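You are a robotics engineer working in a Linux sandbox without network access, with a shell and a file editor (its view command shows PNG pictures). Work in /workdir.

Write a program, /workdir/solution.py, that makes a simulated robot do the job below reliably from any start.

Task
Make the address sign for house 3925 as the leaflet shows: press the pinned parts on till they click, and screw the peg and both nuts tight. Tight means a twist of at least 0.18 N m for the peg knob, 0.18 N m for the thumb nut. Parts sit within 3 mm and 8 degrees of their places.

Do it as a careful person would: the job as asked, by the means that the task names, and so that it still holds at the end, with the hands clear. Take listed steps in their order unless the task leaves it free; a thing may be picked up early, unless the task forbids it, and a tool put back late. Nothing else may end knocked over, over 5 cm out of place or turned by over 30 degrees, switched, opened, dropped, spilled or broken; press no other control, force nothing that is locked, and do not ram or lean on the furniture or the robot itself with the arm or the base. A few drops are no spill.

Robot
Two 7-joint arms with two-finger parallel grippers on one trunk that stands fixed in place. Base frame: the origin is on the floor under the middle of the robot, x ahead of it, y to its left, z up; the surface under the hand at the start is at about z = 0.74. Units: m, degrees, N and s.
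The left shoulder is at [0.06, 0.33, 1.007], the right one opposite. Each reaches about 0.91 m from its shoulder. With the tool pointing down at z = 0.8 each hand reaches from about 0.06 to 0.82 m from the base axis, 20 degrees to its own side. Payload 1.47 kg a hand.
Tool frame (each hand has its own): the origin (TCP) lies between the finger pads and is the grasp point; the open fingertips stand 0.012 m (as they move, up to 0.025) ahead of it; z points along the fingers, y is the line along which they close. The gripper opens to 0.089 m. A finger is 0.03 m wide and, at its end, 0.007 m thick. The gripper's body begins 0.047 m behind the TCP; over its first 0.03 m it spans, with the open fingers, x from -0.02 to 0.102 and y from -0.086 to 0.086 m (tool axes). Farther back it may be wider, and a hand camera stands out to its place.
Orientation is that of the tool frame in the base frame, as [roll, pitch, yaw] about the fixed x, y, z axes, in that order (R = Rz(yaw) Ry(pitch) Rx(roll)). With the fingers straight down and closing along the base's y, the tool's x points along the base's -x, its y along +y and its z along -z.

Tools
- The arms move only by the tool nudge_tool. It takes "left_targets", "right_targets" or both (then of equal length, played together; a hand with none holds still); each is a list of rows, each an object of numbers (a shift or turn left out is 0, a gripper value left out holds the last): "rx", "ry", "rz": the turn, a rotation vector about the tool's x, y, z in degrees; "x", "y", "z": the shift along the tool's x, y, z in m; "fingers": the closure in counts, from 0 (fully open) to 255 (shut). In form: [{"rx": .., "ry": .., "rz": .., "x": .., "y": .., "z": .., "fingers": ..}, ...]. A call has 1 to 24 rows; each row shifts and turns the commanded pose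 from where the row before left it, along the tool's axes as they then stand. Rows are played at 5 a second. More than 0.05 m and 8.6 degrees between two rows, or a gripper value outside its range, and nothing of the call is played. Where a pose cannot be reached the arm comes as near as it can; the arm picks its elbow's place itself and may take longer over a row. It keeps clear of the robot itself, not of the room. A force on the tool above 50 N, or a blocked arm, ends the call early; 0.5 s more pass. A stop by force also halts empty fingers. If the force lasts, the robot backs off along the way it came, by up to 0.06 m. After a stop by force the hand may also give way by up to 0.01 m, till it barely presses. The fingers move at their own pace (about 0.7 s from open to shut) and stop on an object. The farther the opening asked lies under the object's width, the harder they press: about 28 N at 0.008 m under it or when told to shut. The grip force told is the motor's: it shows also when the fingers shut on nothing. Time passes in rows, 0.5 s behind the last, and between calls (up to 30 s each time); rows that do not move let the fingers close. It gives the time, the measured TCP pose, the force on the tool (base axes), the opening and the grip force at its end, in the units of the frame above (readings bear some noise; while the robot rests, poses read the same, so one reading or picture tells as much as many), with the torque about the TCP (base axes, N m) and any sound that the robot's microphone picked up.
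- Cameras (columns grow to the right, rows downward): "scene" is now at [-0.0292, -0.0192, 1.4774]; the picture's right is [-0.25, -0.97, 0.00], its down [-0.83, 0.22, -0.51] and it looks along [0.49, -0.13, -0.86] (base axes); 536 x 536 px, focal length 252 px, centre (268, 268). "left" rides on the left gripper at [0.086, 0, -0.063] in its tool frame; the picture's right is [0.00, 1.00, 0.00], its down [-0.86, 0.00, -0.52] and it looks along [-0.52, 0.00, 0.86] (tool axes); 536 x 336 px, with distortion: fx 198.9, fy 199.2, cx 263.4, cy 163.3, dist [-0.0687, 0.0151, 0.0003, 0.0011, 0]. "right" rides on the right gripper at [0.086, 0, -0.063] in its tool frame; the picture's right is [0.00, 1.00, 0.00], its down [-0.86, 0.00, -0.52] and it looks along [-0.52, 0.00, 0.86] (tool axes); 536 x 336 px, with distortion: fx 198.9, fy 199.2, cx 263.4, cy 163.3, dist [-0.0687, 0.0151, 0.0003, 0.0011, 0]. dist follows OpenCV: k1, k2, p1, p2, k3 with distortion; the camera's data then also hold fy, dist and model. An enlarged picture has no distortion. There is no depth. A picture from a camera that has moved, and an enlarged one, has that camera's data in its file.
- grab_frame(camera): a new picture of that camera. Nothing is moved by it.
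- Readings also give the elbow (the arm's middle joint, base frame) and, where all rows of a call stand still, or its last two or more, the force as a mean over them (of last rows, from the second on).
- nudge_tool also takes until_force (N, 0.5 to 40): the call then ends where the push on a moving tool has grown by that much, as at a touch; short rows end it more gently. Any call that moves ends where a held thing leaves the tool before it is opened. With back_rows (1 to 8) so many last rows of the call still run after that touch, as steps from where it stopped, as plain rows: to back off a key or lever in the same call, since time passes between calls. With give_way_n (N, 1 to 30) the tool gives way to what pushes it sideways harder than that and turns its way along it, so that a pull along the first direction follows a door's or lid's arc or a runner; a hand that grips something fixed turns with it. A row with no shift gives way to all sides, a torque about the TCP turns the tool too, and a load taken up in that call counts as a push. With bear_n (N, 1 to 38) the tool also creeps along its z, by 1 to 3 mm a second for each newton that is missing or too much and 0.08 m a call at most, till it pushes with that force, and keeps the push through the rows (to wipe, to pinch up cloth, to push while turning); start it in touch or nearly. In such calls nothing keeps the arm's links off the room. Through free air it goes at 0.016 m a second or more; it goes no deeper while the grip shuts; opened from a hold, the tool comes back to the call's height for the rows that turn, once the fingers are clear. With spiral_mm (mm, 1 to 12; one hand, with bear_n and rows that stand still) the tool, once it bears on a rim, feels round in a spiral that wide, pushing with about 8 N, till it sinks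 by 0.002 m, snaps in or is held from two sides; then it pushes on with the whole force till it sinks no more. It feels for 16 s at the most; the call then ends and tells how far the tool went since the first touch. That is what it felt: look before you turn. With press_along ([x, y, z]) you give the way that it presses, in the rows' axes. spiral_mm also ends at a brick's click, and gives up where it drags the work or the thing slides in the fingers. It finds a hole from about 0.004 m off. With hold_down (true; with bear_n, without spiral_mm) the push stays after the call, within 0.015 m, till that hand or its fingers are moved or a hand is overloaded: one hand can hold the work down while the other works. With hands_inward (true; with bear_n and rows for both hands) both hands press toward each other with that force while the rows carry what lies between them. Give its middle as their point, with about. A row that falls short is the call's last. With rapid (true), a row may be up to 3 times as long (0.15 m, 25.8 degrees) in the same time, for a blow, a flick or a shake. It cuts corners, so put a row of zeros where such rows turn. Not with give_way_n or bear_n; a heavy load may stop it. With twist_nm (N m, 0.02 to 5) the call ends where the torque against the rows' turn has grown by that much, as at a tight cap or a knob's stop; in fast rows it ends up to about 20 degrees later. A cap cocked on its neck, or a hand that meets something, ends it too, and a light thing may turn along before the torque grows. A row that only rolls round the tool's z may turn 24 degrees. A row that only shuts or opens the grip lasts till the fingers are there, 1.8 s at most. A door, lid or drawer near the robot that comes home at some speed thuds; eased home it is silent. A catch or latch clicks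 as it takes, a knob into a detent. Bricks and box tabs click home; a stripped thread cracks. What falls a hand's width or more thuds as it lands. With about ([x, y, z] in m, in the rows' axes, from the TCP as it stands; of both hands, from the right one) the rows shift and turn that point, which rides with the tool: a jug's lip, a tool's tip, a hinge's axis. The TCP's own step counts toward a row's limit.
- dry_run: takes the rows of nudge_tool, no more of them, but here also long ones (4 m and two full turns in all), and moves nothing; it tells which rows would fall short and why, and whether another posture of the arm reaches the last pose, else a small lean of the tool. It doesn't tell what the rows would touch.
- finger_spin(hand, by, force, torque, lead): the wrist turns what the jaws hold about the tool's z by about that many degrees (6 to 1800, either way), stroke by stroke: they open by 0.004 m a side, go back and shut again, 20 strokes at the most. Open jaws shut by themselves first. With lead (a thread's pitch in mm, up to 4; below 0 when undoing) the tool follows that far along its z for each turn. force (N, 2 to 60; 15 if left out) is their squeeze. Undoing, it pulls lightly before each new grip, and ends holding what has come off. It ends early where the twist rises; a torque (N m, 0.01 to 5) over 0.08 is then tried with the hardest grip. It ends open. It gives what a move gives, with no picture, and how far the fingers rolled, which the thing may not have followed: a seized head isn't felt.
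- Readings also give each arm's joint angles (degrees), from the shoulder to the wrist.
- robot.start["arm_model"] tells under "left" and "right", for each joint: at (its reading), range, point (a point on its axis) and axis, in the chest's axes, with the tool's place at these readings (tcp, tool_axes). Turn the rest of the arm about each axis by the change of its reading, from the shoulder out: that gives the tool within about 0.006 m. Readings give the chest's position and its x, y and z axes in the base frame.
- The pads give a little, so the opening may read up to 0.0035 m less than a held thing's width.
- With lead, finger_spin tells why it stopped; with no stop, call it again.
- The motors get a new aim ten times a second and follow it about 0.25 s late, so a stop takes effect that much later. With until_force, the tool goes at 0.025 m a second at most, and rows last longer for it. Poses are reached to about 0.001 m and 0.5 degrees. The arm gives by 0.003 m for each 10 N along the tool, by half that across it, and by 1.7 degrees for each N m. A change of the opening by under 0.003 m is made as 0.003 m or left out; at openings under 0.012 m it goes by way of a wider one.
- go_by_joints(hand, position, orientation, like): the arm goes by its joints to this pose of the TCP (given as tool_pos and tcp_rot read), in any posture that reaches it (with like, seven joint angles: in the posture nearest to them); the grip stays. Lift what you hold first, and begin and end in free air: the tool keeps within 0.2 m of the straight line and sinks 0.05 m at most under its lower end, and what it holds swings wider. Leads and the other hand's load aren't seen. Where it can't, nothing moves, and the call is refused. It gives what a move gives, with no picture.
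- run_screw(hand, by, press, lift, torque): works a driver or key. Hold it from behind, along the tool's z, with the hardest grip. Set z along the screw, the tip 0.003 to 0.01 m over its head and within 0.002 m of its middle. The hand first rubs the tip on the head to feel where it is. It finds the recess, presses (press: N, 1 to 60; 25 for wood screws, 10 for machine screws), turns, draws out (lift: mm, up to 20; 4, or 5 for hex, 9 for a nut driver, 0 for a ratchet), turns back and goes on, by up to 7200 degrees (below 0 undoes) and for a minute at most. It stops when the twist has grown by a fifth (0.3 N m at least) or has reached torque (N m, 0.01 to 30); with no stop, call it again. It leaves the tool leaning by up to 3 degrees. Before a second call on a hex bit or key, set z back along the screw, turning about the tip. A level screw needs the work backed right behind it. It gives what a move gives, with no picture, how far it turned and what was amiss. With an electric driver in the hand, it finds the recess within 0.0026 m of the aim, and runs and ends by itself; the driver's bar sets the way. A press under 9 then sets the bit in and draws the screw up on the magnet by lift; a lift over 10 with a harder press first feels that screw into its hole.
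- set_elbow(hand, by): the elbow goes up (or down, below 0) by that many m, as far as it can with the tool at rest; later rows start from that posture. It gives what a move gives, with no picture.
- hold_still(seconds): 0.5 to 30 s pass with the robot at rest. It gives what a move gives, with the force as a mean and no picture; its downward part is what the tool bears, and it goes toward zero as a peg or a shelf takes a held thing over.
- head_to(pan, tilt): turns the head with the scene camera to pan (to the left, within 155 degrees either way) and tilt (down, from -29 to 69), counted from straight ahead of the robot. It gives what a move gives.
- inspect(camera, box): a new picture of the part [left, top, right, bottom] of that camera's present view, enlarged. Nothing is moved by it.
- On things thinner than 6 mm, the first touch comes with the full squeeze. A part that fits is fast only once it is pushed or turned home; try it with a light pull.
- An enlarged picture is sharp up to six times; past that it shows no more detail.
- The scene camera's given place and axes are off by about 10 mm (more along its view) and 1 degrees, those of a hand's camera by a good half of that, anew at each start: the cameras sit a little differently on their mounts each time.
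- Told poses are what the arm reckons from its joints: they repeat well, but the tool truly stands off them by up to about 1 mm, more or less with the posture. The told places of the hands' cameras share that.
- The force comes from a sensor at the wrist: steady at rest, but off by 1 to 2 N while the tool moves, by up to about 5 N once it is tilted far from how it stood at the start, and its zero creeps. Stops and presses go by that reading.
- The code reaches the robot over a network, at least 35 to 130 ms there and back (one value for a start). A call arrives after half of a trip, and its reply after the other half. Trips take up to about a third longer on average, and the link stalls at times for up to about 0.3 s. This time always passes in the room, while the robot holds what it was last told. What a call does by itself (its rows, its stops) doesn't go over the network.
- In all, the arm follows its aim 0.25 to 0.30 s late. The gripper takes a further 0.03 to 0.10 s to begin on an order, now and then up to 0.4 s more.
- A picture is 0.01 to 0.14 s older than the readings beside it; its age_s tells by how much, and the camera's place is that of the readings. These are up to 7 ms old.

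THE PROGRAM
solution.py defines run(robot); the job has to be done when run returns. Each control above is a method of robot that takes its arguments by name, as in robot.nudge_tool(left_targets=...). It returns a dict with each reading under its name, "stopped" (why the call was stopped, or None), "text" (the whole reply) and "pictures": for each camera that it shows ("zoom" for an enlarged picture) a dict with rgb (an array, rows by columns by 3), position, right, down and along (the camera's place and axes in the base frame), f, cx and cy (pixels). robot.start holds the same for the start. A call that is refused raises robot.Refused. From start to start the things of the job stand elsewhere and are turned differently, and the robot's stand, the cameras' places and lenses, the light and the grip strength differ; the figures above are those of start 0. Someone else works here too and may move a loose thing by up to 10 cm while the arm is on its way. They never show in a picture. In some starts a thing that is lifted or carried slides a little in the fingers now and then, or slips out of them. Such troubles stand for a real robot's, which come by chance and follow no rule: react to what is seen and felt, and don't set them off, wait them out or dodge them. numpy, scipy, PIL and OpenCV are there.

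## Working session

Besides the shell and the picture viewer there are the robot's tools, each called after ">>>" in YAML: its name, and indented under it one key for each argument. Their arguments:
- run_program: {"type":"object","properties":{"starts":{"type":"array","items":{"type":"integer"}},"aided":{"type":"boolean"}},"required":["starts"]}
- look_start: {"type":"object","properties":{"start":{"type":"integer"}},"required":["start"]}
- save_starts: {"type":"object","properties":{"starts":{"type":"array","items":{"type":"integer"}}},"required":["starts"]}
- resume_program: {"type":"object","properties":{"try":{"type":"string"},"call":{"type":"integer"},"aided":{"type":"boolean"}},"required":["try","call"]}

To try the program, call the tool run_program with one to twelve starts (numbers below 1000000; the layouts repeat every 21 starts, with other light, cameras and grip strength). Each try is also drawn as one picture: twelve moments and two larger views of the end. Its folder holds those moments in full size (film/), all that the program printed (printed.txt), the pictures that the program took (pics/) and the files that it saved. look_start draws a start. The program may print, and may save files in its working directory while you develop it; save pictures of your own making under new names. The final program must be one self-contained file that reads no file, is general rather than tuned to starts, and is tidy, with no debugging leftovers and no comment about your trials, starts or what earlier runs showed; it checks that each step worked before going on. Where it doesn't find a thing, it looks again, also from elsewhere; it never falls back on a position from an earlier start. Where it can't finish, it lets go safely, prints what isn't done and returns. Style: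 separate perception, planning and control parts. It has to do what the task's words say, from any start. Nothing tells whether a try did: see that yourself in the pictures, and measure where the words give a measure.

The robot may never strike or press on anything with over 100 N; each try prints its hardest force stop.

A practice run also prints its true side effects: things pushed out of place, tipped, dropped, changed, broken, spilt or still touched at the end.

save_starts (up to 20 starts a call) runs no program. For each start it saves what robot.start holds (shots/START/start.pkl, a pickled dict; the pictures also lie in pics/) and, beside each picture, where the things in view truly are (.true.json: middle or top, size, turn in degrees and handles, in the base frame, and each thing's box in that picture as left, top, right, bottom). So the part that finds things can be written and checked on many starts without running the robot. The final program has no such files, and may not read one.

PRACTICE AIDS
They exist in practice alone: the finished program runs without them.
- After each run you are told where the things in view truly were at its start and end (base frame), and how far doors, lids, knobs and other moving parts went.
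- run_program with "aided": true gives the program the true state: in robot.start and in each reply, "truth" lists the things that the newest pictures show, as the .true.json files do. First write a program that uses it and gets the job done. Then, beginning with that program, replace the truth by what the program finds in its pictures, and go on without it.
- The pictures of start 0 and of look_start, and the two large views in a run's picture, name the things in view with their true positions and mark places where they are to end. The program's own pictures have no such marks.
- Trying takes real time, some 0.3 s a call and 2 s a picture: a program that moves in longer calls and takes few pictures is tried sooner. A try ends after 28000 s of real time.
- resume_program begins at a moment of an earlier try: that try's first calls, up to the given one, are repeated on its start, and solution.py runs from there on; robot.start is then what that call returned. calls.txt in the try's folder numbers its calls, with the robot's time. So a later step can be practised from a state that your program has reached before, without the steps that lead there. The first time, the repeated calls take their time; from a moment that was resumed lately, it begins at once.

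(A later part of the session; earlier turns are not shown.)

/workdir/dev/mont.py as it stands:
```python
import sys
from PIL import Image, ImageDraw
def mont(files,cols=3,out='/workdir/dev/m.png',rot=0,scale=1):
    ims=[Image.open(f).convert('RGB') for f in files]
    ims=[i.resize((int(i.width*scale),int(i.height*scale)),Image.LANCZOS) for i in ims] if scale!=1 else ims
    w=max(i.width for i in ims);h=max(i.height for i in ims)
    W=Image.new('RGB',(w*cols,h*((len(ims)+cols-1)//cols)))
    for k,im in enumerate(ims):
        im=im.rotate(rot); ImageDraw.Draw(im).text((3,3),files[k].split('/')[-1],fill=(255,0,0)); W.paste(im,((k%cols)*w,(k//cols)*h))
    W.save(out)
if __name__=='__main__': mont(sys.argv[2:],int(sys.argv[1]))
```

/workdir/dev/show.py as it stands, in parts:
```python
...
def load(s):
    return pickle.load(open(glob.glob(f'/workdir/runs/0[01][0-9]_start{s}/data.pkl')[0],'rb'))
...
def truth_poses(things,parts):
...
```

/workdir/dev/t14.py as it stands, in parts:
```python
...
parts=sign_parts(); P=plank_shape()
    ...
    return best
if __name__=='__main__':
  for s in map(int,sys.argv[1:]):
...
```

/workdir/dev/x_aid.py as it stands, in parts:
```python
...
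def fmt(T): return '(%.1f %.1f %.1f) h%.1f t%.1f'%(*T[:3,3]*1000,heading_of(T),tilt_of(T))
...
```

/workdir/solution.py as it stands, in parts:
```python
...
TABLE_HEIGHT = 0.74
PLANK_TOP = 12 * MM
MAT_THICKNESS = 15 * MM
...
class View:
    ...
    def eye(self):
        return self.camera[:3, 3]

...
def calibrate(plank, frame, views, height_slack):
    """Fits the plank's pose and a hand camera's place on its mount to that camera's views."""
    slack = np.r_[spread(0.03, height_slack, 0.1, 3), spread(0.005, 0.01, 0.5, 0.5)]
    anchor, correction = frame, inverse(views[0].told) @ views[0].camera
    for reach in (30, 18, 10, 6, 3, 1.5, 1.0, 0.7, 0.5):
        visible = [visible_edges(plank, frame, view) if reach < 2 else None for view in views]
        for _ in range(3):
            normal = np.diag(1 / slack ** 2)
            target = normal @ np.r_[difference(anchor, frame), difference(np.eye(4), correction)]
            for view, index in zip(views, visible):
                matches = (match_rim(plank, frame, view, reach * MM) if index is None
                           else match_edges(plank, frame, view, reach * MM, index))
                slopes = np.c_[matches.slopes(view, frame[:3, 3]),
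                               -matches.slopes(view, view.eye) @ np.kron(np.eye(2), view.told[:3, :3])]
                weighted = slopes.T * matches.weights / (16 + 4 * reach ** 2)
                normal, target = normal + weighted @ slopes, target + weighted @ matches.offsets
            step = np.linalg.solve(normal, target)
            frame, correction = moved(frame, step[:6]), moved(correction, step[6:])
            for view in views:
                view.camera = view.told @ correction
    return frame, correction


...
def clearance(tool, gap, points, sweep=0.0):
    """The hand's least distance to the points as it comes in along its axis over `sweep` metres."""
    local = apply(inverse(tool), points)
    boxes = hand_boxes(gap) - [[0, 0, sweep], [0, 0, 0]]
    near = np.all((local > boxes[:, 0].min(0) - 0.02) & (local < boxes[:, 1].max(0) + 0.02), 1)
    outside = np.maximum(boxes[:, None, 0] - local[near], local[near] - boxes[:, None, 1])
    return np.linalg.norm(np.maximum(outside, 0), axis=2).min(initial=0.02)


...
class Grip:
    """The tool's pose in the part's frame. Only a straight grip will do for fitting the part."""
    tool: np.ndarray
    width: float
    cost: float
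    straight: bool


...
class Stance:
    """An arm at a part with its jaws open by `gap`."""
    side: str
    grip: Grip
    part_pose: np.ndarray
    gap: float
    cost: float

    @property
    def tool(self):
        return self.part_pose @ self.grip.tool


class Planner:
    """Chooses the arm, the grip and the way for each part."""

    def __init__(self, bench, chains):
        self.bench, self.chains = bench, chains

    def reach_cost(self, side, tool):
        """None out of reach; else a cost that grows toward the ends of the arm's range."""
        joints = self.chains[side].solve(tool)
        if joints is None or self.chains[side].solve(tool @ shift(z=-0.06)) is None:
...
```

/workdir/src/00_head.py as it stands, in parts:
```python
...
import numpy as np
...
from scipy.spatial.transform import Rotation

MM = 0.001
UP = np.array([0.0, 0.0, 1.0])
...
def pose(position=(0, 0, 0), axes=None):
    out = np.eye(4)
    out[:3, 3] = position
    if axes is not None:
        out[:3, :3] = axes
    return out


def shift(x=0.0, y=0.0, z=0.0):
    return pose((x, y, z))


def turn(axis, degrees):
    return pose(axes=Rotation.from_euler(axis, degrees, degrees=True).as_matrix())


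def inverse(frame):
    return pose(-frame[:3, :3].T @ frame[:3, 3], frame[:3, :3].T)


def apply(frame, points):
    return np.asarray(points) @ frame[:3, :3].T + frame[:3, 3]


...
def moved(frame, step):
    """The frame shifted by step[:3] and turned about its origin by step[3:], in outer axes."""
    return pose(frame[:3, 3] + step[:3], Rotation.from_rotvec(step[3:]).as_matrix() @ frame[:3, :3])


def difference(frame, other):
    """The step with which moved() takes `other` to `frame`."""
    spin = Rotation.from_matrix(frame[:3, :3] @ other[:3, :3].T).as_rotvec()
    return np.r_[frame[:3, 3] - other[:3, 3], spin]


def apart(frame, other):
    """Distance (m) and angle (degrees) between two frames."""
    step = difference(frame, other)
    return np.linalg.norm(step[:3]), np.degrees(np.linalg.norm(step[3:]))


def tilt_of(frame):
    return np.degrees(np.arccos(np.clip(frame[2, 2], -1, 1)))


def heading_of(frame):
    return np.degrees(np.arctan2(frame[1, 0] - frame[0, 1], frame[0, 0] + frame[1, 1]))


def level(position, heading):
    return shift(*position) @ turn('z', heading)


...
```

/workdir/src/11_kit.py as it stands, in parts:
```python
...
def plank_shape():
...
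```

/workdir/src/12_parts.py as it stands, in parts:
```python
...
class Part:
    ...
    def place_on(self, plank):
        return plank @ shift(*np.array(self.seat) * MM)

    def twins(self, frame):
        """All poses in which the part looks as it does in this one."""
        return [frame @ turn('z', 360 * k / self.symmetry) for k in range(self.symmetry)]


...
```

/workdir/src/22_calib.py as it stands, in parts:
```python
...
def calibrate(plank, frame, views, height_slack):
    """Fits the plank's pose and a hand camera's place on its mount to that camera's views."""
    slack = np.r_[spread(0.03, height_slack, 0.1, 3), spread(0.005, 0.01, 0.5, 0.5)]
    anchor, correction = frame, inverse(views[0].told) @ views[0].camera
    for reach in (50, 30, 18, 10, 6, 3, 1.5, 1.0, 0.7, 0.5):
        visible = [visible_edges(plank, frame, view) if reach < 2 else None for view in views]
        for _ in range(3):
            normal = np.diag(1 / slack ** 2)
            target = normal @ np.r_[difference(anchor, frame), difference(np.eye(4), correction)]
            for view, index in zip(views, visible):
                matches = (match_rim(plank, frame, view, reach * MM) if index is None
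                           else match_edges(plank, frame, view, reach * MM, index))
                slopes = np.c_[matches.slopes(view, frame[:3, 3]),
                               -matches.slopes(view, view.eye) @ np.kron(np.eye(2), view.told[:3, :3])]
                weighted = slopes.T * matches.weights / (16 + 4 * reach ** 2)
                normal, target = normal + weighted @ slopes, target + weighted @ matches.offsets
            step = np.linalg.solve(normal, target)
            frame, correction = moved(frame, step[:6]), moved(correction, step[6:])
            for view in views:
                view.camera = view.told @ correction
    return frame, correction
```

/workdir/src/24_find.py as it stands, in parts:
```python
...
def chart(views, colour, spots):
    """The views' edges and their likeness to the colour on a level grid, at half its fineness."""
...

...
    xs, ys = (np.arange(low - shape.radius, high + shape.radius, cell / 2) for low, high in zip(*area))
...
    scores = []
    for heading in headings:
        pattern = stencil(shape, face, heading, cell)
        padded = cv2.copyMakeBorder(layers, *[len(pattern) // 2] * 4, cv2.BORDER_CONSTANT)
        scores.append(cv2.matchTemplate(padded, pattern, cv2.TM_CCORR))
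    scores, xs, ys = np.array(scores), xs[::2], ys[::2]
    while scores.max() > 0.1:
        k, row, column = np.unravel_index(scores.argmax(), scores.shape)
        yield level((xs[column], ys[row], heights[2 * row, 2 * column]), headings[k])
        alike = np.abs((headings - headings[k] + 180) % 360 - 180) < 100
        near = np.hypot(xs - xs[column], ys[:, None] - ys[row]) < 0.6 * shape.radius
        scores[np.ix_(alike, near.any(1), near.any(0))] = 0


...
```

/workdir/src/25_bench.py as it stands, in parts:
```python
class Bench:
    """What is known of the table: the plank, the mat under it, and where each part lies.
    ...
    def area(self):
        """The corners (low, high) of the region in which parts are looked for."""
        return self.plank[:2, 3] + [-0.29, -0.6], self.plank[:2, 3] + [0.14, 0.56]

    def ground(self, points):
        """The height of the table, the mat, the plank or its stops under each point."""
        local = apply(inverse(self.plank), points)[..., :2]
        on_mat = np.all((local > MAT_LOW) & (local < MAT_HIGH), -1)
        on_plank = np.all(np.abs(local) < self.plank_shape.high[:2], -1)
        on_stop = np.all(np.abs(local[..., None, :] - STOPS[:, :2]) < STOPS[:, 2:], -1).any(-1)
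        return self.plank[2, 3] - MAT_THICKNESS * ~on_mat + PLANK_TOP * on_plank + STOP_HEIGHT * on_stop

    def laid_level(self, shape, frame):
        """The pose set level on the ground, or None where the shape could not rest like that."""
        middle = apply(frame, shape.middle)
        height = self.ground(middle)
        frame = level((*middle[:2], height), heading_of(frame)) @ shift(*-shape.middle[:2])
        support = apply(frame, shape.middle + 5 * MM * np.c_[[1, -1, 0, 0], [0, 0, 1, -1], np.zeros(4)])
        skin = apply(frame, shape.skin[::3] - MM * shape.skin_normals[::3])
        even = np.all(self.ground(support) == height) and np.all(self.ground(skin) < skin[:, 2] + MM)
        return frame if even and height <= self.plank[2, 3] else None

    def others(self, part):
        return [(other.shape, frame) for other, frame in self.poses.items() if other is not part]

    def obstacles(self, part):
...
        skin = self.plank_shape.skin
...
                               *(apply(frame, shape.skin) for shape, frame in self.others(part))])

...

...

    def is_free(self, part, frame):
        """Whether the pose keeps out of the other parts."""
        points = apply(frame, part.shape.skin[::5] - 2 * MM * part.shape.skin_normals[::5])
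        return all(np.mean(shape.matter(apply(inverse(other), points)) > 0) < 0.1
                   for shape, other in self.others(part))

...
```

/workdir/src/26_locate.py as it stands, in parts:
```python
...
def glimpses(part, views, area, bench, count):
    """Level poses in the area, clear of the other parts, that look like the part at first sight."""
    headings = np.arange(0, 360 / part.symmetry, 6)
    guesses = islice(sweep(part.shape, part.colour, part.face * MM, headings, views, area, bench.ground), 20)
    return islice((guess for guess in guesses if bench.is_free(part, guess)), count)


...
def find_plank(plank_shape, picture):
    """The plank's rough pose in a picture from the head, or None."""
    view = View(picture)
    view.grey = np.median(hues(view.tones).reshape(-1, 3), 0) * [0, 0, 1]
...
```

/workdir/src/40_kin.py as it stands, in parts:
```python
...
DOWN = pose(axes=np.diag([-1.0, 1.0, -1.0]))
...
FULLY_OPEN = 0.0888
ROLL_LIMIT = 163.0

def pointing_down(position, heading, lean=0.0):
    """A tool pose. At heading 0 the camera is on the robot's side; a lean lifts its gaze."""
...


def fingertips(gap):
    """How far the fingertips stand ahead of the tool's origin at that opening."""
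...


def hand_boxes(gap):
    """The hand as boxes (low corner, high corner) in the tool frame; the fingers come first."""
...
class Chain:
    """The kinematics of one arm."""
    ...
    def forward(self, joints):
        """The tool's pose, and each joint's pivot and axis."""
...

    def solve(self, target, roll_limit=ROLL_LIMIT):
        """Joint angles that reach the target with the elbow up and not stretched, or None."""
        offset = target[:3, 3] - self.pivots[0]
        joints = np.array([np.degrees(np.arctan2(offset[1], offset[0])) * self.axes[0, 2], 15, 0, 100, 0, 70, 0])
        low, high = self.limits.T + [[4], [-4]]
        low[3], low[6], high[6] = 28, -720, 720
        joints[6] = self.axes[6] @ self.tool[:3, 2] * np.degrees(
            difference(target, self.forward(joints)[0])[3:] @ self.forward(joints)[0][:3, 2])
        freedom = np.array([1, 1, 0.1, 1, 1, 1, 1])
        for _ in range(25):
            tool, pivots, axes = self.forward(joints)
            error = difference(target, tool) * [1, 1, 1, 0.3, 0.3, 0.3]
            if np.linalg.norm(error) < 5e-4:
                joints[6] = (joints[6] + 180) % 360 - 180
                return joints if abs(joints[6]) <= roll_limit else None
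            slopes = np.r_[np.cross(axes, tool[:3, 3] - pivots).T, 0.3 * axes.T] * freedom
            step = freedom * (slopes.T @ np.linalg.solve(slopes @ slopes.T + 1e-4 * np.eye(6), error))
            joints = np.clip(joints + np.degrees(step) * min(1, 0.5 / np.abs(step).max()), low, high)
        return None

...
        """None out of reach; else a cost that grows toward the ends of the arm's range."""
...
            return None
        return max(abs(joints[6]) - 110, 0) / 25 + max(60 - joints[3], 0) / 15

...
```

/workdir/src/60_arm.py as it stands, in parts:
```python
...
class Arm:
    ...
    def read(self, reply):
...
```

```bash
cd /workdir; cat > src/45_plan.py <<'E'
PICK_MARGINS = (0.016, 0.011, 0.007, 0.004)
PUT_MARGINS = (0.010, 0.006, 0.004)
STEEPEST = 56.0
APPROACH = 0.06
CARRY_HEIGHT = 0.04


def clearance(tool, gap, points, sweep=0.0):
    """The hand's least distance to the points as it comes in along its axis over `sweep` metres."""
    local = apply(inverse(tool), points)
    boxes = hand_boxes(gap) - [[0, 0, sweep], [0, 0, 0]]
    near = np.all((local > boxes[:, 0].min(0) - 0.01) & (local < boxes[:, 1].max(0) + 0.01), 1)
    outside = np.maximum(boxes[:, None, 0] - local[near], local[near] - boxes[:, None, 1])
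    return np.linalg.norm(np.maximum(outside, 0), axis=2).min(initial=0.01)


def box_corners(frame, low, high):
    return apply(frame, np.array(list(product(*zip(low, high)))))


def slant_of(tool):
    return 180 - tilt_of(tool)


@dataclass
class Grip:
    """The tool's pose in the part's frame. Only a straight grip will do for fitting the part."""
    tool: np.ndarray
    width: float
    cost: float
    straight: bool


def grips_for(part):
    grips = []
    for x, y, z, heading, width in part.pinches:
        for flip, pitch, slide, rise in product((0, 180), (0, -20, 20, -35, 35, -52, 52), (0, -7, 7), (0, 2, 4)):
            pivot = level(np.array([x, y, z + 5]) * MM, heading + flip) @ turn('y', pitch) @ DOWN
            tool = pivot @ shift(slide * MM, 0, (5 - rise) * MM - fingertips(width * MM))
            cost = abs(x) / 20 + width / 30 + abs(pitch) / 25 + abs(slide) / 3 + rise
            grips.append(Grip(tool, width * MM, cost, pitch == 0 and not (slide and part.threaded)))
    return grips


@dataclass
class Stance:
    """An arm at a part with its jaws open by `gap`."""
    side: str
    grip: Grip
    part_pose: np.ndarray
    gap: float
    cost: float

    @property
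    def tool(self):
        return self.part_pose @ self.grip.tool


@dataclass
class Move:
    """Takes a part to its seat if `final`, else to a free place on the mat."""
    part: Part
    pick: Stance
    put: Stance
    final: bool

    @property
    def cost(self):
        return self.pick.cost + self.put.cost + apart(self.pick.tool, self.put.tool)[1] / 200


class Site:
    """The room that the hand has round one spot, apart from the part that it handles."""

    def __init__(self, bench, chains, part, spot):
        self.chains = chains
        things = np.r_[bench.obstacles(part), bench.fence()]
        self.things = things[np.linalg.norm(things - spot, axis=1) < 0.3]
        steps = np.arange(-0.09, 0.09, 2.5 * MM)
        self.floor = np.stack(np.meshgrid(steps, steps, [0.0]), -1).reshape(-1, 3) + spot
        self.floor[:, 2] = bench.ground(self.floor)

    def stances(self, frame, grip, margins, sides):
        """The stances with which the open hand fits round the part in that pose."""
        tool = frame @ grip.tool
        if slant_of(tool) > STEEPEST or clearance(tool, grip.width, self.floor) < 1.2 * MM:
            return
        rooms = [min(clearance(tool, grip.width + margin, self.things, 0.1), margin / 2,
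                     8 * MM if clearance(tool, grip.width + margin, self.floor) > MM else 0)
                 for margin in margins]
        best = int(np.argmax(rooms))
        for side in sides if rooms[best] > 0.8 * MM else ():
            strain = self.chains[side].strain(tool)
            if strain is not None:
                cost = grip.cost / 2 + strain + 6 * MM / rooms[best] + slant_of(tool) / 20
                yield Stance(side, grip, frame, grip.width + margins[best], cost)


class Planner:
    """Chooses the arm, the grip and the way for each part."""

    def __init__(self, bench, chains):
        self.bench, self.chains = bench, chains

    def site(self, part, frame):
        return Site(self.bench, self.chains, part, apply(frame, part.shape.middle))

    def next_move(self, part):
        """The move that fits the part, or else one that prepares for that; None if there is none."""
        bench = self.bench
        frame, seat = bench.poses[part], part.place_on(bench.plank)
        loose = [other for other in bench.poses if other is not part and other not in bench.fitted]
        for other in loose:
            if bench.distance(other, part, seat) < 0.012:
                return self.aside(other)
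        leaning = tilt_of(frame) > 6 and part.shape.radius < 0.05
        move = (None if leaning else self.direct(part, frame)) or self.aside(part, then_fit=True)
        for other in sorted(loose, key=lambda other: bench.distance(other, part, frame)):
            if move is None and bench.distance(other, part, frame) < 0.035:
                move = self.aside(other)
        return move

    def picks(self, part, frame, straight):
        """The best stances for taking the part from that pose."""
        site = self.site(part, frame)
        grips = sorted((grip for grip in grips_for(part) if grip.straight or not straight),
                       key=lambda grip: grip.cost / 2 + slant_of(frame @ grip.tool) / 20)
        stances = (stance for grip in grips for stance in site.stances(frame, grip, PICK_MARGINS, self.chains))
        return sorted(islice(stances, 48), key=lambda stance: stance.cost)

    def direct(self, part, frame):
        """The best move that takes the part from that pose straight to its seat."""
        seat = part.place_on(self.bench.plank)
        site, moves = self.site(part, seat), []
        for pick in self.picks(part, frame, straight=True):
            moves += [Move(part, pick, put, True) for twin in part.twins(seat)
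                      for put in site.stances(twin, pick.grip, PUT_MARGINS, [pick.side])]
            if len(moves) > 20:
                break
        return min(moves, key=lambda move: move.cost, default=None)

    def aside(self, part, then_fit=False):
        """A move to a free place on the mat; with `then_fit`, one from which the part can be fitted."""
        frame = self.bench.poses[part]
        picks = self.picks(part, frame, straight=False)[:12]
        for resting in islice(self.free_places(part, frame), 40 if picks else 0):
            moves = [Move(part, pick, put, False) for pick in picks for put in self.puts(part, resting, pick)]
            if moves and (not then_fit or self.direct(part, resting)):
                return min(moves, key=lambda move: move.cost)
        return None

    def puts(self, part, resting, pick):
        """Stances that leave the part at a resting place, from as low as the fingers allow."""
        site = self.site(part, resting)
        for twin in part.twins(resting)[::1 + part.symmetry // 8]:
            lowest = min(box_corners(twin @ pick.grip.tool, *box)[:, 2].min() for box in hand_boxes(pick.gap))
            lift = max(resting[2, 3] + 1.5 * MM - lowest, 0)
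            if lift < 0.012:
                yield from site.stances(shift(z=lift) @ twin, pick.grip, PUT_MARGINS, [pick.side])

    def free_places(self, part, frame):
        """Level poses on the mat with room all round, those on the way to the seat first."""
        bench, shape = self.bench, part.shape
        things = cKDTree(bench.obstacles(part)[::4, :2])
        ends = np.array([apply(frame, shape.middle), part.place_on(bench.plank)[:3, 3]])
        spots = apply(bench.plank, [(x, y, 0) for x in (-0.135, -0.17, -0.205) for y in np.arange(-0.4, 0.41, 0.04)])
        spots = spots[np.argsort(np.linalg.norm(spots[:, None] - ends, axis=2) @ [1, 0.9])]
        for room, spot in product((0.03, 0.015), spots):
            for heading in (0, 90, 180, 270)[:1 if part.symmetry > 2 else 4]:
                resting = level(spot, heading_of(bench.plank) + heading) @ shift(*-shape.middle[:2])
                skin = apply(resting, shape.skin[::9])
                if np.all(bench.ground(skin) == spot[2]) and things.query(skin[:, :2])[0].min() > room:
                    yield resting

    def route(self, part, held, gap, start, end, twist):
        """Tool poses from above the start to above the end, turning by `twist` about the vertical."""
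        things = self.bench.obstacles(part)
        rest = difference(turn('z', -twist) @ end, start)[3:]
        count = int(max(np.linalg.norm((end - start)[:2, 3]) / 0.03, (abs(twist) + np.degrees(np.linalg.norm(rest))) / 8))
        poses, heights = [], []
        for share in np.linspace(0, 1, count + 2):
            axes = turn('z', twist * share) @ moved(start, np.r_[0, 0, 0, rest * share])
            tool = pose(start[:3, 3] + share * (end - start)[:3, 3], axes[:3, :3])
            near = things[np.linalg.norm((things - tool[:3, 3])[:, :2], axis=1) < 0.18]
            lifts = []
            for box in [(tool @ held, part.shape.low, part.shape.high), *((tool, *box) for box in hand_boxes(gap))]:
                corners = box_corners(*box)
                under = np.all((near > corners.min(0) - 0.015)[:, :2] & (near < corners.max(0) + 0.015)[:, :2], 1)
                top = max(near[under, 2].max(initial=0) + 0.014, self.bench.plank[2, 3] + CARRY_HEIGHT)
                lifts.append(top - corners[:, 2].min())
            poses.append(tool)
            heights.append(tool[2, 3] + max(lifts))
        heights = [max(heights[max(k - 1, 0):k + 2]) for k in range(len(heights))]
        return [pose((*tool[:2, 3], height), tool[:3, :3]) for tool, height in zip(poses, heights)]

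    def viewpoints(self, part, spot):
        """An arm, and its poses for close views of the spot from different sides."""
        site = Site(self.bench, self.chains, part, spot)
        above = spot + (0.11 + part.shape.radius / 3) * UP
        tools = [pointing_down(above, heading) for heading in (180, 90, 270, 0, 135, 225)]
        tools = [tool for tool in tools if clearance(tool, FULLY_OPEN, site.things) >= 0.01]
        options = [(side, [tool for tool in tools if self.chains[side].solve(tool) is not None][:3])
                   for side in sorted(self.chains, reverse=spot[1] < 0)]
        return max(options, key=lambda option: len(option[1]))


E
python3 - <<'E'
import re
s=open('src/00_head.py').read()
s=s.replace("from scipy.spatial.transform","from scipy.spatial import cKDTree\nfrom scipy.spatial.transform")
open('src/00_head.py','w').write(s)
s=open('src/40_kin.py').read()
s=s.rstrip()+'''

    def strain(self, tool):
        """None out of reach; else a cost that grows toward the ends of the arm's range."""
        joints = self.solve(tool)
        if joints is None or self.solve(tool @ shift(z=-APPROACH)) is None:
            return None
        return max(abs(joints[6]) - 110, 0) / 25 + max(60 - joints[3], 0) / 15

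    def twist(self, joints, start, end):
        """The turn about the vertical from one tool pose to another that the wrist can follow."""
        goal = self.solve(end, 180)
        twist = heading_of(end @ inverse(start))
        if goal is None:
            return twist
        change = np.sign(self.forward(joints)[2][6, 2]) * (goal[6] - joints[6])
        return min((twist - 360, twist, twist + 360), key=lambda option: abs(option - change))


'''
open('src/40_kin.py','w').write(s)
s=open('src/25_bench.py').read()
s=s.replace('''    def is_free(self''','''    def obstacles(self, part):
        """Points on the other parts and on the plank's pins."""
        skin = self.plank_shape.skin
        return np.concatenate([apply(self.plank, skin[skin[:, 2] > PLANK_TOP + MM]),
                               *(apply(frame, shape.skin) for shape, frame in self.others(part))])

    def fence(self):
        """Points that keep the hands from the leaflet behind the work."""
        points = np.meshgrid([0.17], np.arange(-0.3, 0.3, 0.01), np.arange(0, 0.3, 0.01))
        return apply(self.plank, np.stack(points, -1).reshape(-1, 3))

    def distance(self, other, part, frame):
        """How far the other part lies from this part in that pose, seen from above."""
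        outline = cKDTree(apply(self.poses[other], other.shape.skin[::5])[:, :2])
        return outline.query(apply(frame, part.shape.skin[::5])[:, :2])[0].min()

    def is_free(self''')
open('src/25_bench.py','w').write(s)
s=open('src/24_find.py').read()
s=s.replace('''def sweep(shape, colour, face, headings, views, area, height, cell=2 * MM):
    """Yields level poses at that height within the area (low, high), the likeliest first."""
    xs, ys = (np.arange(low - shape.radius, high + shape.radius, cell / 2) for low, high in zip(*area))
    layers = chart(views, colour, np.stack(np.meshgrid(xs, ys, [height + face]), -1)[:, :, 0])
''','''def sweep(shape, colour, face, headings, views, area, ground, cell=2 * MM):
    """Yields level poses on the ground within the area (low, high), the likeliest first."""
    xs, ys = (np.arange(low - shape.radius, high + shape.radius, cell / 2) for low, high in zip(*area))
    spots = np.stack(np.meshgrid(xs, ys, [0.0]), -1)[:, :, 0]
    heights = cv2.resize(cv2.GaussianBlur(ground(spots[::4, ::4]), (0, 0), 1.5), (len(xs), len(ys)))
    spots[..., 2] = heights + face
    layers = chart(views, colour, spots)
''').replace("level((xs[column], ys[row], height), headings[k])","level((xs[column], ys[row], heights[2 * row, 2 * column]), headings[k])")
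open('src/24_find.py','w').write(s)
s=open('src/26_locate.py').read()
s=s.replace("    height = np.median(bench.ground(np.linspace(np.r_[area[0], 0], np.r_[area[1], 0], 9)))\n","")
s=s.replace("headings, views, area, height), 20)","headings, views, area, bench.ground), 20)")
s=s.replace('''    area, height = (np.array([0.4, -0.3]), np.array([0.8, 0.3])), TABLE_HEIGHT + MAT_THICKNESS
    return next(sweep(plank_shape, 'white', PLANK_TOP, np.arange(-20, 21, 2), [view], area, height, 5 * MM), None)
''','''    area, headings = ((0.4, -0.3), (0.8, 0.3)), np.arange(-20, 21, 2)
    return next(sweep(plank_shape, 'white', PLANK_TOP, headings, [view], area,
                      lambda spots: np.full(spots.shape[:-1], TABLE_HEIGHT + MAT_THICKNESS), 5 * MM), None)
''')
open('src/26_locate.py','w').write(s)
s=open('src/22_calib.py').read()
s=s.replace("for reach in (30, 18,","for reach in (50, 30, 18,")
open('src/22_calib.py','w').write(s)
E
cat > dev/t17.py <<'E'
from t14 import *
import os
for s in map(int,sys.argv[1:]):
    st=pickle.load(open(f'/workdir/shots/{s}/start.pkl','rb')); ch={k:Chain(st,k) for k in('left','right')}
    if os.path.exists(f'stock{s}.pkl'):
        T,ps=pickle.load(open(f'stock{s}.pkl','rb')); B=Bench(P,T); B.poses={p:ps[p.name] for p in parts}
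        for p in parts:
            L=B.laid_level(p.shape,B.poses[p])
            if L is not None and tilt_of(B.poses[p])<5: B.poses[p]=L
    else:
        th={}
        for f in glob.glob(f'/workdir/shots/{s}/pics/*.true.json'):
            T=json.load(open(f)); T=T if isinstance(T,list) else T['things']
            for t in T: th[(t['name'],tuple(t['centre']))]=t
        b=[t for t in th.values() if t['name'] in('project board','address plank')][0]; c=np.array(b['centre'][:2])+np.array([.085,.005])*(b['name']=='project board')
        B=Bench(P,level((*c,.755),0)); B.poses=truth_poses(th.values(),parts)
    pl=Planner(B,ch); out=[]; t00=time.time()
    for p in parts:
        if p not in B.poses: out.append('?'); continue
        for k in range(4):
            t0=time.time(); m=pl.next_move(p); dt=time.time()-t0
            if m is None: print('  ',s,p.name,'NO MOVE',fmt(B.poses[p]),'%.0fs'%dt); break
            q=m.part; j=ch[m.pick.side].solve(m.pick.tool); tw=ch[m.pick.side].twist(j,m.pick.tool,m.put.tool)
            R=pl.route(q,inverse(m.pick.grip.tool),m.pick.grip.width,m.pick.tool,m.put.tool,tw); js=[ch[m.pick.side].solve(r,180) for r in R[::2]]
            ok=all(j is not None for j in js) and np.abs(np.diff([j[6] for j in js])).max(initial=0)<60
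            if not m.final or m.cost>7 or not ok or dt>8: print('  ',s,p.name,'->',q.name,'final' if m.final else 'aside',m.pick.side,'cost %.1f grip %.1f slant %.0f/%.0f gaps %.0f %.0f'%(m.cost,m.pick.grip.cost,slant_of(m.pick.tool),slant_of(m.put.tool),(m.pick.gap-m.pick.grip.width)*1000,(m.put.gap-m.pick.grip.width)*1000),fmt(m.pick.part_pose),fmt(m.put.part_pose),'route ok' if ok else 'ROUTE BAD','%.0fs'%dt)
            B.poses[q]=m.put.part_pose if m.final else B.laid_level(q.shape,m.put.part_pose)
            if m.final: B.fitted.append(q); out.append(m.pick.side[0]+'%.0f'%m.cost); break
    print(s,' '.join(out),'%.0fs'%(time.time()-t00),flush=True)
E
cd dev; export OMP_NUM_THREADS=1; (timeout 560 python3 t17.py 1 2 3 4 5 6 7 8 0 9 > a.txt 2>&1 &  timeout 560 python3 t17.py 18 11 13 10 12 14 15 16 17 19 > b.txt 2>&1; wait); cat a.txt b.txt
```

```text
1 r3 r3 r5 r3 r4 r5 l3 l3 l3 r3 l4 l3 l6 l3 l3 31s
   2 yellow daisy NO MOVE (0.6818 -0.3645 0.7566) h20.5 t0.0 5s
   2 far thumb nut NO MOVE (0.4101 0.1481 0.7452) h26.3 t38.2 3s
2 r3 r3 r5 r4 r3 l4 l4 r3 r3 l3 l3 l6 l3 35s
3 r4 r3 r5 r3 r4 r5 r6 r3 r3 r4 l3 l3 l5 l3 l3 34s
4 r4 r3 r5 r3 r4 r5 l4 l3 r4 r3 l3 l3 l6 l3 l3 33s
   5 yellow daisy NO MOVE (0.5400 -0.4794 0.7511) h3.0 t26.8 2s
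5 r3 r3 r5 r3 r3 l4 l3 r4 r3 l3 l3 l6 l3 l3 29s
6 r3 r3 r5 r3 r3 r5 l3 l3 l4 l4 l3 l3 l6 l3 l3 29s
7 r3 r3 r5 r3 r4 r5 l4 l3 l3 l4 l3 l3 l6 l3 l3 30s
   8 far thumb nut NO MOVE (0.4072 0.1721 0.7433) h9.4 t11.0 3s
8 r5 r3 r5 r3 r4 r5 l3 l4 l3 l6 l3 l3 l6 l3 35s
   0 far thumb nut NO MOVE (0.3573 -0.0315 0.7425) h5.5 t12.6 3s
0 r4 r4 r5 r3 r4 r5 l3 r3 r3 r3 l3 l3 l6 l3 35s
9 r4 r3 r5 r6 r4 r5 l3 r4 r3 r3 l3 l3 l6 l3 l3 29s
   18 yellow daisy NO MOVE (0.4187 -0.4705 0.7544) h4.6 t43.1 2s
   18 far thumb nut NO MOVE (0.3101 -0.1471 0.7449) h17.5 t39.0 2s
18 r2 r3 r5 r4 r3 l3 l3 l5 r4 l3 l3 l6 l3 31s
   11 yellow daisy NO MOVE (0.4995 -0.4788 0.7493) h18.3 t30.2 2s
   11 far thumb nut NO MOVE (0.4103 -0.0789 0.7439) h13.3 t37.8 2s
11 r3 r3 r5 r4 r3 l4 l3 r3 r3 l3 l3 l6 l3 33s
   13 digit five NO MOVE (0.5490 0.2301 0.7552) h177.2 t0.0 7s
13 r5 r3 r5 r3 r4 r5 l3 r4 r3 l4 l3 l6 l3 l3 36s
10 r5 r3 r5 r3 r4 r5 l3 l3 r3 r3 l4 l3 l6 l3 l3 31s
12 r2 r3 r5 r3 r3 r5 l4 l3 l4 r4 l4 l3 l6 l3 l3 31s
   14 yellow daisy -> yellow daisy aside right cost 10.9 grip 6.5 slant 20/20 gaps 11 10 (0.5700 -0.4140 0.7550) h-86.0 t0.0 (0.4400 -0.4350 0.7550) h-72.0 t0.0 route ok 9s
14 r3 r3 r5 r3 r4 r5 l3 l3 l4 r3 l3 l3 l6 l3 l3 39s
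   15 planter frame -> yellow daisy aside right cost 8.0 grip 3.7 slant 0/0 gaps 4 10 (0.4350 -0.4980 0.7400) h-84.0 t0.0 (0.3900 -0.4250 0.7550) h-72.0 t0.0 route ok 8s
   15 planter frame NO MOVE (0.5550 -0.4750 0.7550) h163.0 t0.0 3s
15 r3 r5 r3 r4 r5 l3 l3 r4 l3 l3 l3 l6 l3 l3 38s
   16 planter frame -> yellow daisy aside right cost 3.4 grip 1.4 slant 0/0 gaps 16 10 (0.4310 -0.5470 0.7550) h166.0 t0.0 (0.4050 -0.5250 0.7550) h144.0 t0.0 route ok 9s
   16 planter frame NO MOVE (0.5560 -0.5360 0.7550) h160.0 t0.0 4s
16 r3 r5 r4 r3 r5 l4 l3 r3 r3 l3 r3 r6 l3 l3 40s
17 r3 r3 r5 r3 r3 r5 l3 l3 r3 r3 l3 l3 l6 r3 l3 30s
19 r4 r3 r5 r3 r4 r5 l3 l4 l3 r3 l3 l3 l6 l3 l3 32s
```

```bash
cd /workdir/dev; cat > t18.py <<'E'
from t14 import *
import os, collections
def bench_for(s):
    st=pickle.load(open(f'/workdir/shots/{s}/start.pkl','rb')); ch={k:Chain(st,k) for k in('left','right')}
    if os.path.exists(f'stock{s}.pkl'):
        T,ps=pickle.load(open(f'stock{s}.pkl','rb')); B=Bench(P,T); B.poses={p:ps[p.name] for p in parts}
        for p in parts:
            L=B.laid_level(p.shape,B.poses[p])
            if L is not None and tilt_of(B.poses[p])<5: B.poses[p]=L
    else:
        th={}
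        for f in glob.glob(f'/workdir/shots/{s}/pics/*.true.json'):
            T=json.load(open(f)); T=T if isinstance(T,list) else T['things']
            for t in T: th[(t['name'],tuple(t['centre']))]=t
        b=[t for t in th.values() if t['name'] in('project board','address plank')][0]; c=np.array(b['centre'][:2])+np.array([.085,.005])*(b['name']=='project board')
        B=Bench(P,level((*c,.755),0)); B.poses=truth_poses(th.values(),parts)
    return B,ch
if __name__=='__main__':
  for s,name in [(2,'yellow daisy'),(2,'far thumb nut'),(5,'yellow daisy'),(18,'yellow daisy'),(13,'digit five'),(15,'planter frame'),(16,'planter frame')]:
    B,ch=bench_for(s); p=[q for q in parts if q.name==name][0]
    for q in parts[:parts.index(p)]: B.poses[q]=q.place_on(B.plank); B.fitted.append(q)
    pl=Planner(B,ch); F=B.poses[p]; site=pl.site(p,F); c=collections.Counter()
    for g in grips_for(p):
        t=F@g.tool
        if slant_of(t)>STEEPEST: c['slant']+=1
        elif clearance(t,g.width,site.floor)<1.2*MM: c['floor']+=1
        elif clearance(t,g.width+.004,site.things,.1)<.8*MM: c['things']+=1
        elif all(ch[k].strain(t) is None for k in ch): c['reach']+=1
        else: c['ok',g.straight]+=1
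    pk=pl.picks(p,F,False); fp=list(islice(pl.free_places(p,F),40))
    print(s,name,fmt(inverse(B.plank)@F),dict(c),len(pk),len(fp),[(k.side,round(k.cost,1),round(k.grip.cost,1),round(slant_of(k.tool))) for k in pk[:4]])
    if pk: print('    puts',[len(list(pl.puts(p,r,pk[0]))) for r in fp[:8]],[pl.direct(p,r) is not None for r in fp[:4]])
E
OMP_NUM_THREADS=1 python3 t18.py; cd ..; python3 dev/mont.py 3 shots/15/pics/*scene.png shots/16/pics/*scene.png shots/13/pics/*scene.png
```

```text
2 yellow daisy (0.0071 -0.3401 -0.0004) h20.6 t0.1 {'floor': 582, 'things': 36, ('ok', False): 12} 12 0 [('right', np.float64(5.3), 6.5, 20), ('right', np.float64(5.3), 6.5, 20), ('right', np.float64(5.9), 6.5, 20), ('right', np.float64(6.2), 8.5, 20)]
    puts [] []
2 far thumb nut (-0.2654 0.1721 -0.0110) h26.3 t38.1 {'floor': 998, 'slant': 486, ('ok', False): 28} 48 0 [('left', np.float64(3.2), 4.6, 4), ('right', np.float64(3.2), 4.6, 4), ('right', np.float64(3.6), 4.6, 4), ('left', np.float64(3.8), 4.6, 7)]
    puts [] []
5 yellow daisy (-0.1341 -0.4547 -0.0052) h3.1 t26.8 {'floor': 348, ('ok', True): 38, ('ok', False): 81, 'slant': 144, 'reach': 19} 48 0 [('right', np.float64(2.6), 2.2, 14), ('right', np.float64(2.6), 2.2, 14), ('right', np.float64(2.7), 2.2, 17), ('right', np.float64(2.8), 1.4, 27)]
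    puts [] []
18 yellow daisy (-0.1569 -0.4454 -0.0008) h4.5 t43.1 {'floor': 292, 'slant': 234, ('ok', True): 22, ('ok', False): 78, 'reach': 4} 48 0 [('right', np.float64(3.0), 2.2, 23), ('right', np.float64(3.2), 2.8, 21), ('right', np.float64(3.2), 2.8, 21), ('right', np.float64(3.5), 2.8, 26)]
    puts [] []
13 digit five (-0.1253 0.3055 -0.0006) h177.2 t0.1 {('ok', True): 27, 'floor': 192, ('ok', False): 21, 'reach': 12} 48 0 [('left', np.float64(1.4), 1.4, 0), ('left', np.float64(1.4), 1.4, 0), ('left', np.float64(1.9), 2.1, 0), ('left', np.float64(2.4), 3.4, 0)]
    puts [] []
15 planter frame (0.0300 -0.4500 0.0000) h163.0 t0.0 {('ok', True): 27, ('ok', False): 115, 'reach': 232, 'floor': 4} 48 0 [('right', np.float64(0.9), 0.3, 0), ('right', np.float64(1.4), 1.3, 0), ('right', np.float64(1.4), 1.3, 0), ('right', np.float64(1.9), 2.3, 0)]
    puts [] []
16 planter frame (-0.0190 -0.4110 0.0000) h160.0 t0.0 {('ok', True): 27, ('ok', False): 111, 'reach': 234, 'floor': 6} 48 0 [('right', np.float64(0.9), 0.3, 0), ('right', np.float64(1.4), 1.3, 0), ('right', np.float64(1.4), 1.3, 0), ('right', np.float64(1.9), 2.3, 0)]
    puts [] []
```

View /workdir/dev/m.png

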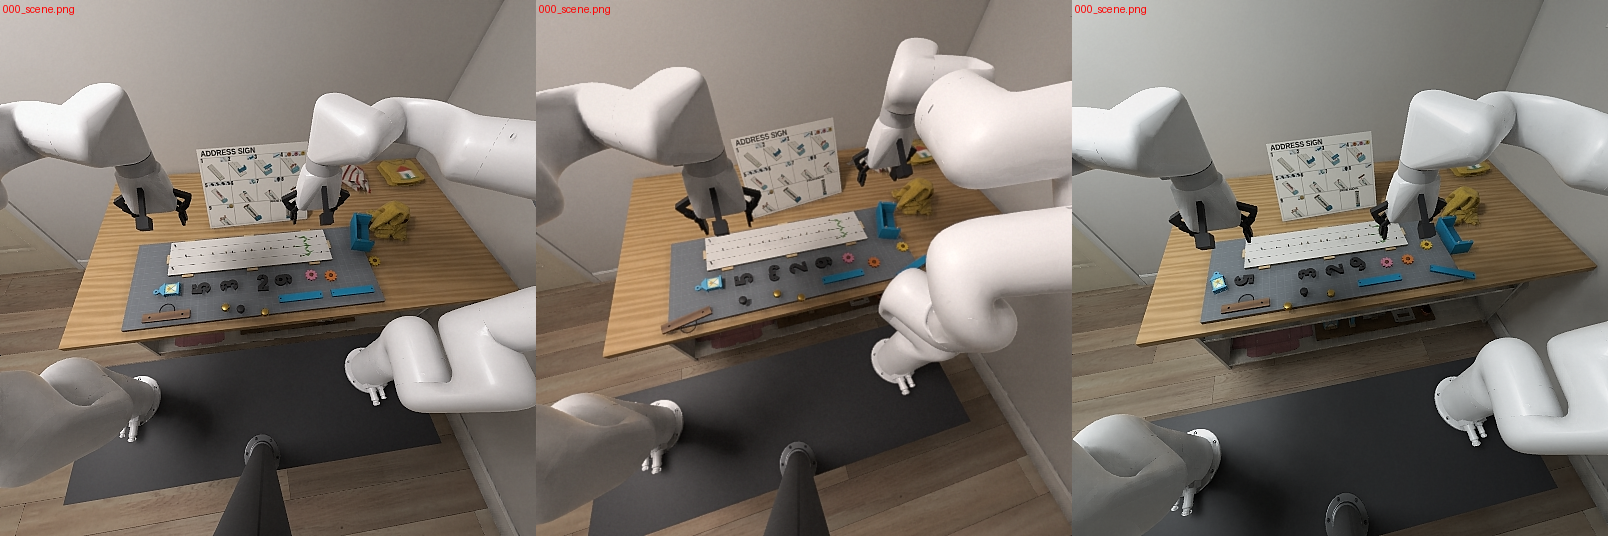

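```bash
cd /workdir/dev; cat > t19.py <<'E'
from t18 import *
for s in (15,16):
    B,ch=bench_for(s); c=ch['right']; print(c.limits.tolist()); p=parts[0]; pl=Planner(B,ch); seat=p.place_on(B.plank); site=pl.site(p,seat)
    for g in grips_for(p):
        if g.straight and g.cost<.3:
            print(s,c.solve(B.poses[p]@g.tool,180).round(),c.solve(seat@g.tool,180).round(),clearance(seat@g.tool,.018,site.things,.1))
E
OMP_NUM_THREADS=1 python3 t19.py; grep -h "joints allow" -o ../runs/013_start3/printed.txt | wc -l; grep -n "dry_run\|allow" -r ../runs/00[2-8]*/printed.txt | head -8 | cut -c1-300
```

```text
[[-175.0, 175.0], [-116.0, 118.0], [-175.0, 175.0], [-3.0, 181.0], [-175.0, 175.0], [-95.0, 178.0], [-175.0, 175.0]]
15 [-13.  21.  -0. 117.   0.  42.   4.] [   0.   12.    0.  129.    0.   40. -179.] 0.01
15 [ -13.   21.    0.  117.    0.   42. -176.] [  0.  12.  -0. 129.   0.  40.   0.] 0.01
[[-175.0, 175.0], [-116.0, 118.0], [-175.0, 175.0], [-3.0, 181.0], [-175.0, 175.0], [-95.0, 178.0], [-175.0, 175.0]]
16 [-19.  24.   0. 112.   0.  43.   1.] [-11.  21.  -0. 115.   0.  44. 169.] 0.01
16 [ -19.   24.    0.  112.    0.   43. -179.] [-11.  21.   0. 115.   0.  44. -11.] 0.01
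64
../runs/003_start0/printed.txt:20:left joints allow a turn about the tool's z of: [50.0, -360.0]
../runs/003_start0/printed.txt:24:dict_keys(['stopped', 'text', 'time', 'left_tool_pos', 'left_tcp_rot', 'left_contact_force', 'left_moment', 'left_finger_gap', 'left_grip_force', 'left_joint angles', 'left_elbow', 'right_tool_pos', 'right_tcp_rot', 'right_contact_force', 'right_moment', 'right_fing
../runs/007_start0/printed.txt:34:left joints allow a turn about the tool's z of: [130.0, -290.0]
```

```bash
cd /workdir; python3 - <<'E'
s=open('src/40_kin.py').read()
a=s.index('    def solve('); b=s.index('    def strain(')
s=s[:a]+'''    def _converge(self, target, joints, freedom):
        """Joint angles for the target, sought from the given ones; `freedom` weighs each joint."""
        low, high = self.limits.T + [[4], [-4]]
        low[3], low[6], high[6] = 28, -720, 720
        for _ in range(25):
            tool, pivots, axes = self.forward(joints)
            error = difference(target, tool) * [1, 1, 1, 0.3, 0.3, 0.3]
            if np.linalg.norm(error) < 5e-4:
                return np.r_[joints[:6], (joints[6] + 180) % 360 - 180]
            slopes = np.r_[np.cross(axes, tool[:3, 3] - pivots).T, 0.3 * axes.T] * freedom
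            step = freedom * (slopes.T @ np.linalg.solve(slopes @ slopes.T + 1e-4 * np.eye(6), error))
            joints = np.clip(joints + np.degrees(step) * min(1, 0.5 / np.abs(step).max()), low, high)
        return None

    def solve(self, target):
        """Joint angles that reach the target with the elbow up and not stretched, or None.

        Where the wrist cannot roll far enough, the elbow swings aside a little.
        """
        offset = target[:3, 3] - self.pivots[0]
        joints = np.array([np.degrees(np.arctan2(offset[1], offset[0])) * self.axes[0, 2], 15, 0, 100, 0, 70, 0])
        tool = self.forward(joints)[0]
        joints[6] = self.axes[6] @ self.tool[:3, 2] * np.degrees(difference(target, tool)[3:] @ tool[:3, 2])
        joints = self._converge(target, joints, np.array([1, 1, 0.1, 1, 1, 1, 1]))
        if joints is not None and abs(joints[6]) > ROLL_LIMIT:
            joints[6] = np.sign(joints[6]) * ROLL_LIMIT
            joints = self._converge(target, joints, np.array([1, 1, 1, 1, 1, 1, 0]))
        return joints if joints is not None and abs(joints[2]) < SWIVEL_LIMIT else None

'''+s[b:]
s=s.replace("ROLL_LIMIT = 163.0","ROLL_LIMIT = 166.0\nSWIVEL_LIMIT = 35.0\nAPPROACH = 0.06")
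s=s.replace('''        joints = self.solve(tool)
        if joints is None or self.solve(tool @ shift(z=-APPROACH)) is None:
            return None
        return max(abs(joints[6]) - 110, 0) / 25 + max(60 - joints[3], 0) / 15
''','''        joints, before = self.solve(tool), self.solve(tool @ shift(z=-APPROACH))
        if joints is None or before is None or abs(joints[6] - before[6]) > 90:
            return None
        return max(abs(joints[6]) - 110, 0) / 25 + max(60 - joints[3], 0) / 15 + abs(joints[2]) / 10
''').replace("self.solve(end, 180)","self.solve(end)")
open('src/40_kin.py','w').write(s)
s=open('src/45_plan.py').read()
s=s.replace("APPROACH = 0.06\n","")
s=s.replace("if np.all(bench.ground(skin) == spot[2]) and things","if np.ptp(bench.ground(skin)) < MM and things")
open('src/45_plan.py','w').write(s)
s=open('src/25_bench.py').read()
s=s.replace("even = np.all(self.ground(support) == height) and","even = np.ptp(self.ground(support)) < MM and")
s=s.replace("height <= self.plank[2, 3] else","height < self.plank[2, 3] + MM else")
open('src/25_bench.py','w').write(s)
E
cd dev; sed -i 's/solve(r,180)/solve(r)/' t17.py; sed -i 's/,180)/)/g' t19.py; export OMP_NUM_THREADS=1; python3 t19.py;  (timeout 500 python3 t17.py 2 5 8 13 15 > a.txt 2>&1 &  timeout 500 python3 t17.py 18 11 14 16 > b.txt 2>&1; wait); cat a.txt b.txt
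```

```text
[[-175.0, 175.0], [-116.0, 118.0], [-175.0, 175.0], [-3.0, 181.0], [-175.0, 175.0], [-95.0, 178.0], [-175.0, 175.0]]
   2 yellow daisy -> yellow daisy aside right cost 10.9 grip 6.5 slant 20/20 gaps 16 10 (0.6818 -0.3645 0.7566) h20.5 t0.0 (0.5397 -0.3842 0.7569) h-0.1 t0.0 route ok 11s
   2 far thumb nut -> far thumb nut aside left cost 10.7 grip 6.6 slant 4/35 gaps 16 10 (0.4101 0.1481 0.7452) h26.3 t38.2 (0.4705 0.1759 0.7562) h-0.1 t0.0 route ok 4s
2 r3 r3 r5 r3 r4 r5 l4 l4 r3 r3 l3 l3 l6 l3 l3 52s
   5 yellow daisy -> yellow daisy aside right cost 4.8 grip 1.4 slant 27/0 gaps 16 10 (0.5400 -0.4794 0.7511) h3.0 t26.8 (0.5392 -0.4247 0.7563) h-0.1 t0.0 route ok 5s
   5 near thumb nut -> near thumb nut final left cost 3.0 grip 0.9 slant 1/0 gaps 16 10 (0.4186 -0.0109 0.7553) h12.0 t1.1 (0.6239 0.2620 0.7782) h14.9 t0.1 route ok 13s
5 r3 r3 r5 r3 r3 r5 l4 l3 r4 r3 l3 l3 l6 l3 l3 51s
   8 far thumb nut -> far thumb nut aside right cost 10.3 grip 5.7 slant 31/20 gaps 16 10 (0.4072 0.1721 0.7433) h9.4 t11.0 (0.4699 0.1957 0.7551) h0.0 t0.0 route ok 7s
8 r5 r3 r5 r3 r4 r5 l3 l4 l3 l6 l3 l3 l6 l3 l3 45s
   13 digit five -> digit five aside left cost 4.2 grip 1.4 slant 0/0 gaps 16 10 (0.5490 0.2301 0.7552) h177.2 t0.0 (0.5383 0.2046 0.7557) h0.0 t0.0 route ok 6s
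13 r5 r3 r5 r3 r4 r5 l3 r4 r3 r4 l4 l3 l6 l3 l3 37s
   15 planter frame -> planter frame final right cost 8.6 grip 1.3 slant 0/0 gaps 16 10 (0.5550 -0.4750 0.7550) h163.0 t0.0 (0.5250 -0.2940 0.7670) h0.0 t0.0 route ok 2s
15 r9 r3 r5 r3 r4 r5 r3 r3 r4 r3 l3 l3 l6 l3 l3 39s
   18 yellow daisy -> yellow daisy aside right cost 5.7 grip 1.4 slant 43/0 gaps 16 10 (0.4187 -0.4705 0.7544) h4.6 t43.1 (0.4405 -0.4251 0.7551) h0.0 t0.0 route ok 7s
   18 near thumb nut -> near thumb nut final left cost 2.9 grip 0.9 slant 0/0 gaps 16 10 (0.3700 0.1842 0.7549) h-5.6 t0.0 (0.5229 0.2619 0.7767) h0.0 t0.1 route ok 9s
   18 far thumb nut -> far thumb nut aside right cost 9.9 grip 5.7 slant 20/20 gaps 16 10 (0.3101 -0.1471 0.7449) h17.5 t39.0 (0.3702 -0.0652 0.7548) h0.0 t0.0 route ok 4s
18 r2 r3 r5 r3 r4 r5 r3 r3 r5 r4 l3 l3 l6 l3 l3 58s
   11 yellow daisy -> yellow daisy aside right cost 7.0 grip 3.4 slant 30/0 gaps 16 10 (0.4995 -0.4788 0.7493) h18.3 t30.2 (0.5411 -0.4255 0.7538) h0.1 t0.0 route ok 6s
   11 peg knob -> peg knob final left cost 3.0 grip 0.9 slant 2/0 gaps 16 10 (0.4161 0.0917 0.7542) h11.7 t2.2 (0.6752 0.2177 0.7725) h15.1 t0.1 route ok 11s
   11 far thumb nut -> far thumb nut aside right cost 10.1 grip 6.0 slant 18/20 gaps 16 10 (0.4103 -0.0789 0.7439) h13.3 t37.8 (0.4705 -0.0256 0.7541) h0.1 t0.0 route ok 4s
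11 r3 r3 r5 r3 r4 r5 l4 l3 r3 r3 l3 l3 l6 l3 l3 60s
   14 yellow daisy -> yellow daisy aside right cost 10.9 grip 6.5 slant 20/20 gaps 11 10 (0.5700 -0.4140 0.7550) h-86.0 t0.0 (0.4400 -0.4350 0.7550) h-72.0 t0.0 route ok 9s
14 r3 r3 r5 r3 r4 r5 r3 r3 l4 r3 r3 l3 l6 r4 l3 39s
16 r6 r3 r5 r3 r3 r5 l4 l3 r3 r3 l3 l3 r6 r3 l3 25sTraceback (most recent call last):
  File "/workdir/dev/t19.py", line 6, in <module>
    print(s,c.solve(B.poses[p]@g.tool).round(),c.solve(seat@g.tool).round(),clearance(seat@g.tool,.018,site.things,.1))
                                               ^^^^^^^^^^^^^^^^^^^^^^^^^^
AttributeError: 'NoneType' object has no attribute 'round'
```

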